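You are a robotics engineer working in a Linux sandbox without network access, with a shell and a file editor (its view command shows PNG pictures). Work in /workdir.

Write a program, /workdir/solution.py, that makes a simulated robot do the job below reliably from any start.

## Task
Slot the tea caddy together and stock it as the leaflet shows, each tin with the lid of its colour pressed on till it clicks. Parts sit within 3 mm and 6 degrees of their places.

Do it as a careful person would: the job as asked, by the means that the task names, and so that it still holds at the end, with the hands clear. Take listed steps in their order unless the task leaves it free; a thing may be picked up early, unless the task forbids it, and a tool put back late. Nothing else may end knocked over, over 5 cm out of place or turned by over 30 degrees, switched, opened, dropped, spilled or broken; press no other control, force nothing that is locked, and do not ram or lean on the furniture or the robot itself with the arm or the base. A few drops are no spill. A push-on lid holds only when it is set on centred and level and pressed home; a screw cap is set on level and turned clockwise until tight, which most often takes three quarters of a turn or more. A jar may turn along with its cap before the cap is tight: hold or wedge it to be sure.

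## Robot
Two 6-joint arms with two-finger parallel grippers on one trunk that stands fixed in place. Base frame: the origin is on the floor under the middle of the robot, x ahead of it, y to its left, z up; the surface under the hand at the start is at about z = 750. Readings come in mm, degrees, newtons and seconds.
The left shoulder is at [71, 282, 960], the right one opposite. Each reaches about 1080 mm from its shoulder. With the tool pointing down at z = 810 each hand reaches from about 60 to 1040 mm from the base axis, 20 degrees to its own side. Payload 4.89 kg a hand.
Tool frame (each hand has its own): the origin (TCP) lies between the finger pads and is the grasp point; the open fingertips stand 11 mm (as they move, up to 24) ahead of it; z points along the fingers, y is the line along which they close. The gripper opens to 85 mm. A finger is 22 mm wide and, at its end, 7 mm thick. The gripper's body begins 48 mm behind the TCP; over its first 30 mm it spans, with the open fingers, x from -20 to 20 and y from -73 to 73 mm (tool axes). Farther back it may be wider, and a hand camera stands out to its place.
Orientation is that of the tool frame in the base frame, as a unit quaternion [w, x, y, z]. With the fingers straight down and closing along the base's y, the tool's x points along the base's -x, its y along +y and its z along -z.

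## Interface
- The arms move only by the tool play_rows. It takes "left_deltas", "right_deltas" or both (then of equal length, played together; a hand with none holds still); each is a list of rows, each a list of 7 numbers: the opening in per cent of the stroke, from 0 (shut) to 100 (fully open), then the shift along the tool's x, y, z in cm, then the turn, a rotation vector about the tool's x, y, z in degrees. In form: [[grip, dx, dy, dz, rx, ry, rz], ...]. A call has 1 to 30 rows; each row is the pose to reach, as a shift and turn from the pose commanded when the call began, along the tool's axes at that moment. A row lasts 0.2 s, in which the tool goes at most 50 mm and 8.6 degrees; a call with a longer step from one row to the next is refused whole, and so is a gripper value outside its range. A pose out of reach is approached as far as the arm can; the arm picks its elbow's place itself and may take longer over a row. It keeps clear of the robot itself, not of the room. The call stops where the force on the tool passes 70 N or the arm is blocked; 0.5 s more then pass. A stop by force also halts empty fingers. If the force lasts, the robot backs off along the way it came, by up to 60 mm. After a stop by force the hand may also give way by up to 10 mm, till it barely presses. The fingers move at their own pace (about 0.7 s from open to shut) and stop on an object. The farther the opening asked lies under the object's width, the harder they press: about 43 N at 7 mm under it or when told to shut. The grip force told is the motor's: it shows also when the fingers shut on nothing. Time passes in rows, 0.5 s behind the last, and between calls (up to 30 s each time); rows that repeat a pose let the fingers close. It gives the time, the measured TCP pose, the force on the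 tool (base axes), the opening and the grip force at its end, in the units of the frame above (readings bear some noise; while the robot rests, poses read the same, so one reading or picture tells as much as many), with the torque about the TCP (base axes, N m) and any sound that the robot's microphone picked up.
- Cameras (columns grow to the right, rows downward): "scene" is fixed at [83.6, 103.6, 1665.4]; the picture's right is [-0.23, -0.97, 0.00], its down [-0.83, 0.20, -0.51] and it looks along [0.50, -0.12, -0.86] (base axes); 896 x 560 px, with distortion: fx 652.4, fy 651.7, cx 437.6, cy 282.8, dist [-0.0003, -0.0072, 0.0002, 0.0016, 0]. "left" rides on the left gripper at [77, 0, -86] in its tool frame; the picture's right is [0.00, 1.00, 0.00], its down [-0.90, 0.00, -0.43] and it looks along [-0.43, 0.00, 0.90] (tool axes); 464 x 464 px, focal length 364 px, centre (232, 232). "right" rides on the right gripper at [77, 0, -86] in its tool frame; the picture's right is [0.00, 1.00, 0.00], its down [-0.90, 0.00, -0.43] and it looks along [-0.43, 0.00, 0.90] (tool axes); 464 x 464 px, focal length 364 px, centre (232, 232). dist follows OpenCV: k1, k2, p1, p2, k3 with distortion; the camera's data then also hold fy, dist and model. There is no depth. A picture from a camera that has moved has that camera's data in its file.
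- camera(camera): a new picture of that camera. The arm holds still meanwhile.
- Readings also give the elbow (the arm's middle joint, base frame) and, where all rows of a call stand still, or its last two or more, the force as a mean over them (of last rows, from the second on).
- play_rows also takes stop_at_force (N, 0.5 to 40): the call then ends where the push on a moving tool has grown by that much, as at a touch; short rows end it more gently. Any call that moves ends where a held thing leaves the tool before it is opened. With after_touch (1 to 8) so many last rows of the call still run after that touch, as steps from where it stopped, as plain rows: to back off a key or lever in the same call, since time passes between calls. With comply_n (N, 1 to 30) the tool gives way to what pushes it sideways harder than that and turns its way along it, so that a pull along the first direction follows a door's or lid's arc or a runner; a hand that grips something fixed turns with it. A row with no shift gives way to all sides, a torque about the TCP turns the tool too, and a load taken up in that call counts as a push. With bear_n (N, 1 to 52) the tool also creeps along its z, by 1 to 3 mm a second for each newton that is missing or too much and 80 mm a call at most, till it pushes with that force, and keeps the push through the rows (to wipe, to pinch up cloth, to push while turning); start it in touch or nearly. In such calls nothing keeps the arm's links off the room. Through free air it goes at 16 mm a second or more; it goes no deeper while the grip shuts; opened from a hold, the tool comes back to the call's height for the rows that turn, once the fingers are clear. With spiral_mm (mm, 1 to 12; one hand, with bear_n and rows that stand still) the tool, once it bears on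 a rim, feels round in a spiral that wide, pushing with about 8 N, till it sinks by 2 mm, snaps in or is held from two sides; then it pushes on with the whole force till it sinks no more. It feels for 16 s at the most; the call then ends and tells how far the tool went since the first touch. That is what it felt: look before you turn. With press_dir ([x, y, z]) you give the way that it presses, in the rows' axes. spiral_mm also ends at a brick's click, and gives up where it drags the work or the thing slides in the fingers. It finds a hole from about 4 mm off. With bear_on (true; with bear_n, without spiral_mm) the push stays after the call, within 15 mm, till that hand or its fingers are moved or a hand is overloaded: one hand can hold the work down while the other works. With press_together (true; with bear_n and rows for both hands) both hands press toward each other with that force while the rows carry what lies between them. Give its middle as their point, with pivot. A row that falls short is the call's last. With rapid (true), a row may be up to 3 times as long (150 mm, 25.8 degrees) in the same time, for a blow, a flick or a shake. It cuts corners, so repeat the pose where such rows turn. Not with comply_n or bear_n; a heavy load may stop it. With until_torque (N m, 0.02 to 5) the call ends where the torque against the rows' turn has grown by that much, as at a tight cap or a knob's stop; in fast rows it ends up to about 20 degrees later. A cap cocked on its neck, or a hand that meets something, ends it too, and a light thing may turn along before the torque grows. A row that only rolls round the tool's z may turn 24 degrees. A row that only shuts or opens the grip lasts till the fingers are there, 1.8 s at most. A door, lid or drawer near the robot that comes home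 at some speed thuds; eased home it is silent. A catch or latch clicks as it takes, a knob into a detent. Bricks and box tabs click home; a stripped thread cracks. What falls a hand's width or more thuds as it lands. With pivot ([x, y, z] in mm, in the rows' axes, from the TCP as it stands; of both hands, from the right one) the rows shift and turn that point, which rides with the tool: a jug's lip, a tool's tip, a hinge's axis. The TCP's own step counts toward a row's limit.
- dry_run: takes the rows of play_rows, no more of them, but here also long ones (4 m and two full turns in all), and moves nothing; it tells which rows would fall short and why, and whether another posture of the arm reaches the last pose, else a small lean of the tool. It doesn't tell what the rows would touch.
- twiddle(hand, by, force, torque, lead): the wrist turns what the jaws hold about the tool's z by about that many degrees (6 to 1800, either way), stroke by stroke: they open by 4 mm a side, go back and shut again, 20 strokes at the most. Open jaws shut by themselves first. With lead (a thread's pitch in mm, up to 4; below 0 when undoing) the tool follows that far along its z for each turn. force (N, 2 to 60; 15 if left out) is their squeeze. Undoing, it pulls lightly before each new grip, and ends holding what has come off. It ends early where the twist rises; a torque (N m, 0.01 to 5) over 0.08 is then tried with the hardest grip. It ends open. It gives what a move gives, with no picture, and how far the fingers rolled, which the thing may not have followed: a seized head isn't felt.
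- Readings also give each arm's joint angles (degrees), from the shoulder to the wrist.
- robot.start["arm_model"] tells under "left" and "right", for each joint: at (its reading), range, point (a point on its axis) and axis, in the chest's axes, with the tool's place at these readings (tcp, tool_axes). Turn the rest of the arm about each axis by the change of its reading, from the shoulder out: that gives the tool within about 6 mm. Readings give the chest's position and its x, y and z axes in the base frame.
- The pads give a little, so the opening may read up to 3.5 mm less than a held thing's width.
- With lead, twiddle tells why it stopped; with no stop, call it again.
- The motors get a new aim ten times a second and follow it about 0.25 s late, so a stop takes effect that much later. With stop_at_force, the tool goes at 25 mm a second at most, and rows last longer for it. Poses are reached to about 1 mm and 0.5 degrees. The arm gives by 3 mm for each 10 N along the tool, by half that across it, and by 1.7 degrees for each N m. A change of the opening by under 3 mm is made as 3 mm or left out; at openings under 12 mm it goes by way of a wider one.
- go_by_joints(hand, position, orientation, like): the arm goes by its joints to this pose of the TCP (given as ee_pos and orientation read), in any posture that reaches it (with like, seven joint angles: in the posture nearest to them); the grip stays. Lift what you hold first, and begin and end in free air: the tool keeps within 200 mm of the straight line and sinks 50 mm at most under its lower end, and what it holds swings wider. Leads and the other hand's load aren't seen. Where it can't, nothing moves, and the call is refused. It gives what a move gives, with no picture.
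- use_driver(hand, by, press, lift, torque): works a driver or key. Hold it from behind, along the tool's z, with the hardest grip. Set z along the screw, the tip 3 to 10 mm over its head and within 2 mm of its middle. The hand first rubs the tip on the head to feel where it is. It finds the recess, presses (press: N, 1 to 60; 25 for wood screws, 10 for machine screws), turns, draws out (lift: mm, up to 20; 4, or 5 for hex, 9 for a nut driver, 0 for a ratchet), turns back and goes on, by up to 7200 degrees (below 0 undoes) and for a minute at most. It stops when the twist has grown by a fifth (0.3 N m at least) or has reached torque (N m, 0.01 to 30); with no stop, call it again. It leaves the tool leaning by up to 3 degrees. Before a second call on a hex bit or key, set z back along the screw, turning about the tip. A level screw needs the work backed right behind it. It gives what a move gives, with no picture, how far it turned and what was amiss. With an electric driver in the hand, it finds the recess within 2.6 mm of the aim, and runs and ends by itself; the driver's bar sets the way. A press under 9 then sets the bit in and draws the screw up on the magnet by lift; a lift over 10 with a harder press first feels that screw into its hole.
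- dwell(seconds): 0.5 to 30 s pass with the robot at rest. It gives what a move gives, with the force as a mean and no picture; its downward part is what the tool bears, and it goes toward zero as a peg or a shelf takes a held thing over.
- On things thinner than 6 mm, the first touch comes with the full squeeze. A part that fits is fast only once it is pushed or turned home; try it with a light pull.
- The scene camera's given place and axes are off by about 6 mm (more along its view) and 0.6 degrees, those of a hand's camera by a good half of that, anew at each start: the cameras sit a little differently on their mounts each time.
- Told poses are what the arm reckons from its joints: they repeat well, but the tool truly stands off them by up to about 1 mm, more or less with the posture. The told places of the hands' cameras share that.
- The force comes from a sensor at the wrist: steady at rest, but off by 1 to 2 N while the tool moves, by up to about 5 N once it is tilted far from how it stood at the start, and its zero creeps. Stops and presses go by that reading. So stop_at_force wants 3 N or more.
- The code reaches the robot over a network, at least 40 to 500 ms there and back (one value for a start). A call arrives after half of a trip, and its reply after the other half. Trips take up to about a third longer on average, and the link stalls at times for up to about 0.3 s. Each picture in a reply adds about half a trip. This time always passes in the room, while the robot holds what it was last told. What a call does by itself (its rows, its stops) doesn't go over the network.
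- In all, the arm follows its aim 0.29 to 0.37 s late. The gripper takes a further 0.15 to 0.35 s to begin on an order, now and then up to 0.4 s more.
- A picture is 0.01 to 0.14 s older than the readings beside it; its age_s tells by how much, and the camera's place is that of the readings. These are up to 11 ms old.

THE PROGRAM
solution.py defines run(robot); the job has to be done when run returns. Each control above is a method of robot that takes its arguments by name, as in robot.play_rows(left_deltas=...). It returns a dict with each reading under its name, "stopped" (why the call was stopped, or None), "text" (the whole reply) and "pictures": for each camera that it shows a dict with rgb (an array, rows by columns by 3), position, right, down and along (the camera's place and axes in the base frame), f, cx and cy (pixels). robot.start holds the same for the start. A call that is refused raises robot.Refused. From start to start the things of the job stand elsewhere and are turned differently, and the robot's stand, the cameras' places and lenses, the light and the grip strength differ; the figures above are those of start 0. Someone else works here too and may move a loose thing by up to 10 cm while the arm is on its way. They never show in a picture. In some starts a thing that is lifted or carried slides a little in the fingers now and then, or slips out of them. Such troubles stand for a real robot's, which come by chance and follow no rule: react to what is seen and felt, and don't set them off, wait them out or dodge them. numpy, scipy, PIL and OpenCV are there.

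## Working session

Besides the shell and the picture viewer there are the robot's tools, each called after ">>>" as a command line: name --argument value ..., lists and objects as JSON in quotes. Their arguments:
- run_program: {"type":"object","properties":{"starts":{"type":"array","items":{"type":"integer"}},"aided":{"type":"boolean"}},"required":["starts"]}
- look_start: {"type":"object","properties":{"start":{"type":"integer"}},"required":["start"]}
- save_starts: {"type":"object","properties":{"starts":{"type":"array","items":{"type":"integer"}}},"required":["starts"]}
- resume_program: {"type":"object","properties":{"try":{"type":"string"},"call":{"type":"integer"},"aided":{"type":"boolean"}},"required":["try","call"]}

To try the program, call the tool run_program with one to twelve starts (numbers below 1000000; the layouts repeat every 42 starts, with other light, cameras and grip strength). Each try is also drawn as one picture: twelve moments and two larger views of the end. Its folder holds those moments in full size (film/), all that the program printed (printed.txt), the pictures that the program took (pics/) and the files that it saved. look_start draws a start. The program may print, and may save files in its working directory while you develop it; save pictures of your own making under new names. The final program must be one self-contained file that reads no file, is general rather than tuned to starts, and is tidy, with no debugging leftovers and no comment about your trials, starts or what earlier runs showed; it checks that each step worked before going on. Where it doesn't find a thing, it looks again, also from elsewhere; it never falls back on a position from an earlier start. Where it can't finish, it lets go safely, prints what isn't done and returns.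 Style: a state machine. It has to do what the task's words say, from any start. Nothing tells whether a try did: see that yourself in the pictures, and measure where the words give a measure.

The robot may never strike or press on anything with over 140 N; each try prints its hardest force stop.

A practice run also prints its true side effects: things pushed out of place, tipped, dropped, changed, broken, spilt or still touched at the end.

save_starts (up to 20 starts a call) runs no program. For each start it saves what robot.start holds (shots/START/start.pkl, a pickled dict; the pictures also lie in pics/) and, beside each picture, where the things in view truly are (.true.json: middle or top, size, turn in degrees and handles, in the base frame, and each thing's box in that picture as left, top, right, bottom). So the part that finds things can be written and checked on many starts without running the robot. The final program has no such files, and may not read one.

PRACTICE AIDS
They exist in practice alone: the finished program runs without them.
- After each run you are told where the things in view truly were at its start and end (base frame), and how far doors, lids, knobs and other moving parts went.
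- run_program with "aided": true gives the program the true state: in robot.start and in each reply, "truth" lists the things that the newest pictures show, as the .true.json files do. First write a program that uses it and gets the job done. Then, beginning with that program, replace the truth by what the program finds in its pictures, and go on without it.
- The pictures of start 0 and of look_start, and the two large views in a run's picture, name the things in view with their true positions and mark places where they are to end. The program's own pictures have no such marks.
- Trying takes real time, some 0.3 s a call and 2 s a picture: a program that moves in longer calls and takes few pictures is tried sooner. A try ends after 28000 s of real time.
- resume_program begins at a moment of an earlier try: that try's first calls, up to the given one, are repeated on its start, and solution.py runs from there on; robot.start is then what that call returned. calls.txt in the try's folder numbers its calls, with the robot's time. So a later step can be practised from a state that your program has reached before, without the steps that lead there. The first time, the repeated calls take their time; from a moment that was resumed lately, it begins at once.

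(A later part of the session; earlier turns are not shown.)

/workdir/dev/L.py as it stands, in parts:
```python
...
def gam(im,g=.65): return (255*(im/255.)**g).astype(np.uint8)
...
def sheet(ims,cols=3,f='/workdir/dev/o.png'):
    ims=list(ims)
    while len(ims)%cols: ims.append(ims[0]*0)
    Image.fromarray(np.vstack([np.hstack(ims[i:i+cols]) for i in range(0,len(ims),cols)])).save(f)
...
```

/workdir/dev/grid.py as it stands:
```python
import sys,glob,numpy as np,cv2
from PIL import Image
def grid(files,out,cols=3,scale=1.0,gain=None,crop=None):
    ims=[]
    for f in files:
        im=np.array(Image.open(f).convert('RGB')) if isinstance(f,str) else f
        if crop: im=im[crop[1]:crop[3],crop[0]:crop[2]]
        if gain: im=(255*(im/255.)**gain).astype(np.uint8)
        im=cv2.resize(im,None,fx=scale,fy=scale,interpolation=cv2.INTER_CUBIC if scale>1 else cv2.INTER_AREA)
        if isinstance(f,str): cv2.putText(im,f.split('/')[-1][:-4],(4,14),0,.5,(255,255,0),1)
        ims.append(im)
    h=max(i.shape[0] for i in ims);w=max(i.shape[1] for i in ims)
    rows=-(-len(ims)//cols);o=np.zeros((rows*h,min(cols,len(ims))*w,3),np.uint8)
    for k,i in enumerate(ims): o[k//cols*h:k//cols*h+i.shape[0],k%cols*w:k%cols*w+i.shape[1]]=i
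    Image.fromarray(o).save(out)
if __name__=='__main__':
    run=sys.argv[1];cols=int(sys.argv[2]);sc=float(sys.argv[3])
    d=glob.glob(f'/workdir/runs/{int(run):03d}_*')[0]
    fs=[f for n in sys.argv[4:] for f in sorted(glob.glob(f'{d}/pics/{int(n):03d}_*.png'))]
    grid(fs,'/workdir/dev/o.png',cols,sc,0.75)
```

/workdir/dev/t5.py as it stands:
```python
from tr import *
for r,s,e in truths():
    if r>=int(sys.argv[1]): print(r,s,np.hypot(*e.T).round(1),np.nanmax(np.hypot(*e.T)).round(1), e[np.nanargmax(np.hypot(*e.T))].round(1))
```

```bash
cd /workdir/dev; cat >> truth.txt <<'E'
57 371 631 -118 584 -69 537 -19 490 30 512 -91 560 -44 610 3 540 29 587 -20 633 -71 489 -18 464 -42 536 -69 511 -91 584 -118
57 413 630 -119 583 -70 535 -21 488 28 510 -92 559 -45 608 2 537 27 584 -21 631 -72 487 -20 464 -44 535 -68 511 -93 583 -118
57 420 512 24 468 76 424 129 381 181 394 59 446 102 498 146 429 175 471 124 516 72 377 133 351 111 421 79 395 59 464 28
57 423 561 6 507 48 453 89 398 130 438 14 480 68 521 122 447 136 501 95 555 54 405 82 385 54 459 40 438 14 513 0
57 424 547 20 499 68 451 117 403 165 427 44 475 93 523 140 452 165 499 116 548 68 402 116 380 92 451 69 427 44 498 20
57 425 576 20 525 65 474 110 423 155 454 37 499 88 544 138 472 158 524 113 574 67 426 106 403 83 477 61 453 37 528 17
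57 429 546 -51 498 -3 449 44 401 92 426 -28 474 21 522 69 449 93 497 43 546 -5 401 44 377 20 450 -4 426 -28 498 -52
57 431 532 109 479 152 426 194 373 236 410 119 453 173 495 226 421 241 474 198 527 156 378 188 358 161 432 146 410 120 484 103
57 433 542 -22 498 30 454 82 410 133 424 11 476 56 528 100 458 130 501 76 547 26 406 86 381 63 450 33 424 11 495 -18
57 436 568 -56 525 -4 481 48 438 101 450 -21 502 22 555 66 485 97 529 43 573 -8 433 52 407 32 476 0 450 -21 521 -53
57 439 574 -75 526 -27 477 20 429 68 454 -52 501 -3 549 45 478 69 526 22 574 -26 428 20 405 -4 478 -29 454 -52 526 -75
57 441 517 20 470 69 423 118 375 167 397 46 446 93 496 140 424 166 471 116 518 67 375 118 350 95 422 68 397 45 469 20
E
python t5.py 57; cat > s3.py <<'E'
from L import *
ims=[]
for s in (371,413,420,423,424,425,429,431,433,436,439,441):
    fs=sorted(glob.glob(f'/workdir/runs/057_start{s}/pics/*.png'),key=lambda x:int(x.split('/')[-1].split('_')[0]))
    im=gam(np.array(Image.open(fs[-2]).convert('RGB')));cv2.putText(im,str(s),(5,20),0,.7,(0,255,255),2);ims.append(im)
sheet(ims,4)
E
python s3.py; cd ..; cmp solution.py runs/057_start441/solution.py && echo same; grep -n -i "open(\|truth\|pickle\|debug\|TODO\|trial" solution.py; grep -n "^import\|^from\|print(" solution.py; wc -l solution.py
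```

```text
57 371 [1.8 1.9 1.5 0.3 0.5 1.5 0.4 1.7] 1.9 [0.9 1.7]
57 413 [0.8 0.9 1.4 0.3 1.2 1.  1.1 1.3] 1.4 [ 1.2 -0.7]
57 420 [1.5 1.3 0.2 0.6 0.6 1.9 1.1 0.6] 1.9 [ 1.9 -0.3]
57 423 [0.8 0.7 0.6 0.4 1.4 1.1 0.5 0.2] 1.4 [ 1.3 -0.7]
57 424 [0.9 0.4 1.  1.2 1.4 0.6 0.5 0.9] 1.4 [1.3 0.3]
57 425 [1.1 2.2 1.6 1.2 1.3 1.1 1.3 0.3] 2.2 [1.7 1.4]
57 429 [0.5 1.9 2.1 0.4 0.6 0.4 0.1 0.7] 2.1 [ 1.4 -1.5]
57 431 [0.8 1.3 0.9 0.5 1.4 0.6 0.5 0.9] 1.4 [ 1.3 -0.1]
57 433 [0.5 2.  1.  0.6 0.9 0.7 0.7 0.8] 2.0 [ 0.8 -1.8]
57 436 [0.8 1.  0.8 0.9 0.8 0.8 0.4 1.6] 1.6 [1.6 0. ]
57 439 [1.4 1.4 0.9 1.1 0.4 1.4 0.2 0.4] 1.4 [-0.3  1.4]
57 441 [0.3 0.9 0.8 0.8 0.3 1.7 1.2 0.7] 1.7 [ 1.4 -1. ]
same
2:import collections
3:import functools
4:import itertools
5:import re
7:import cv2
8:import numpy as np
9:from numpy.linalg import inv
10:from scipy import ndimage
11:from scipy.spatial.transform import Rotation
2433:                print(f"The {arm.hand} hand could not be taken clear: {trouble}.")
2436:            print(f"Not done: {', '.join(undone) or 'the whole job'} ({self.trouble}).")
2438:            print("The caddy is put together and stocked.")
2448 solution.py
```

View /workdir/dev/o.png

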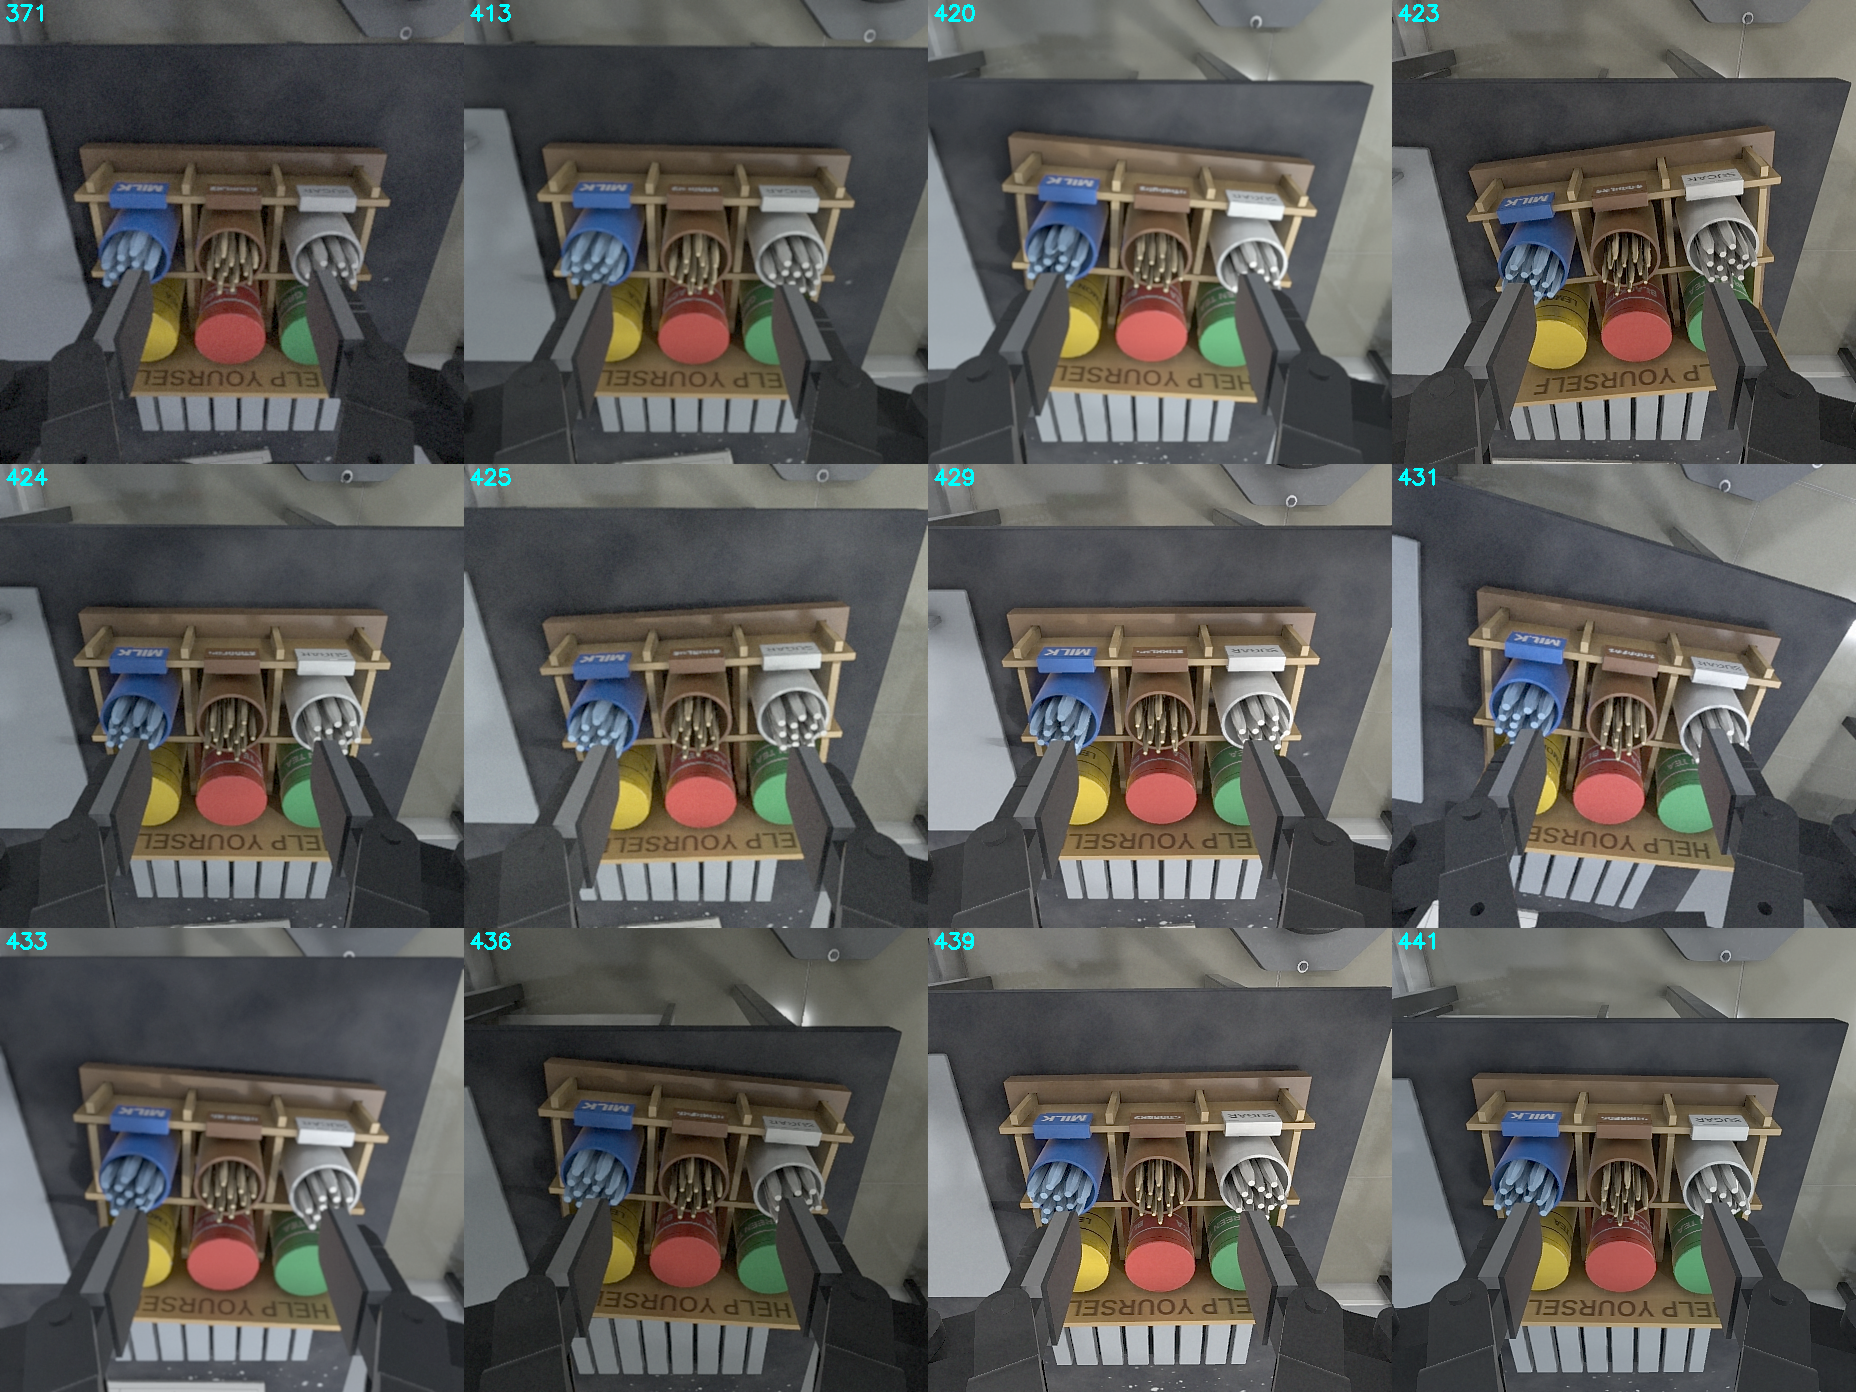

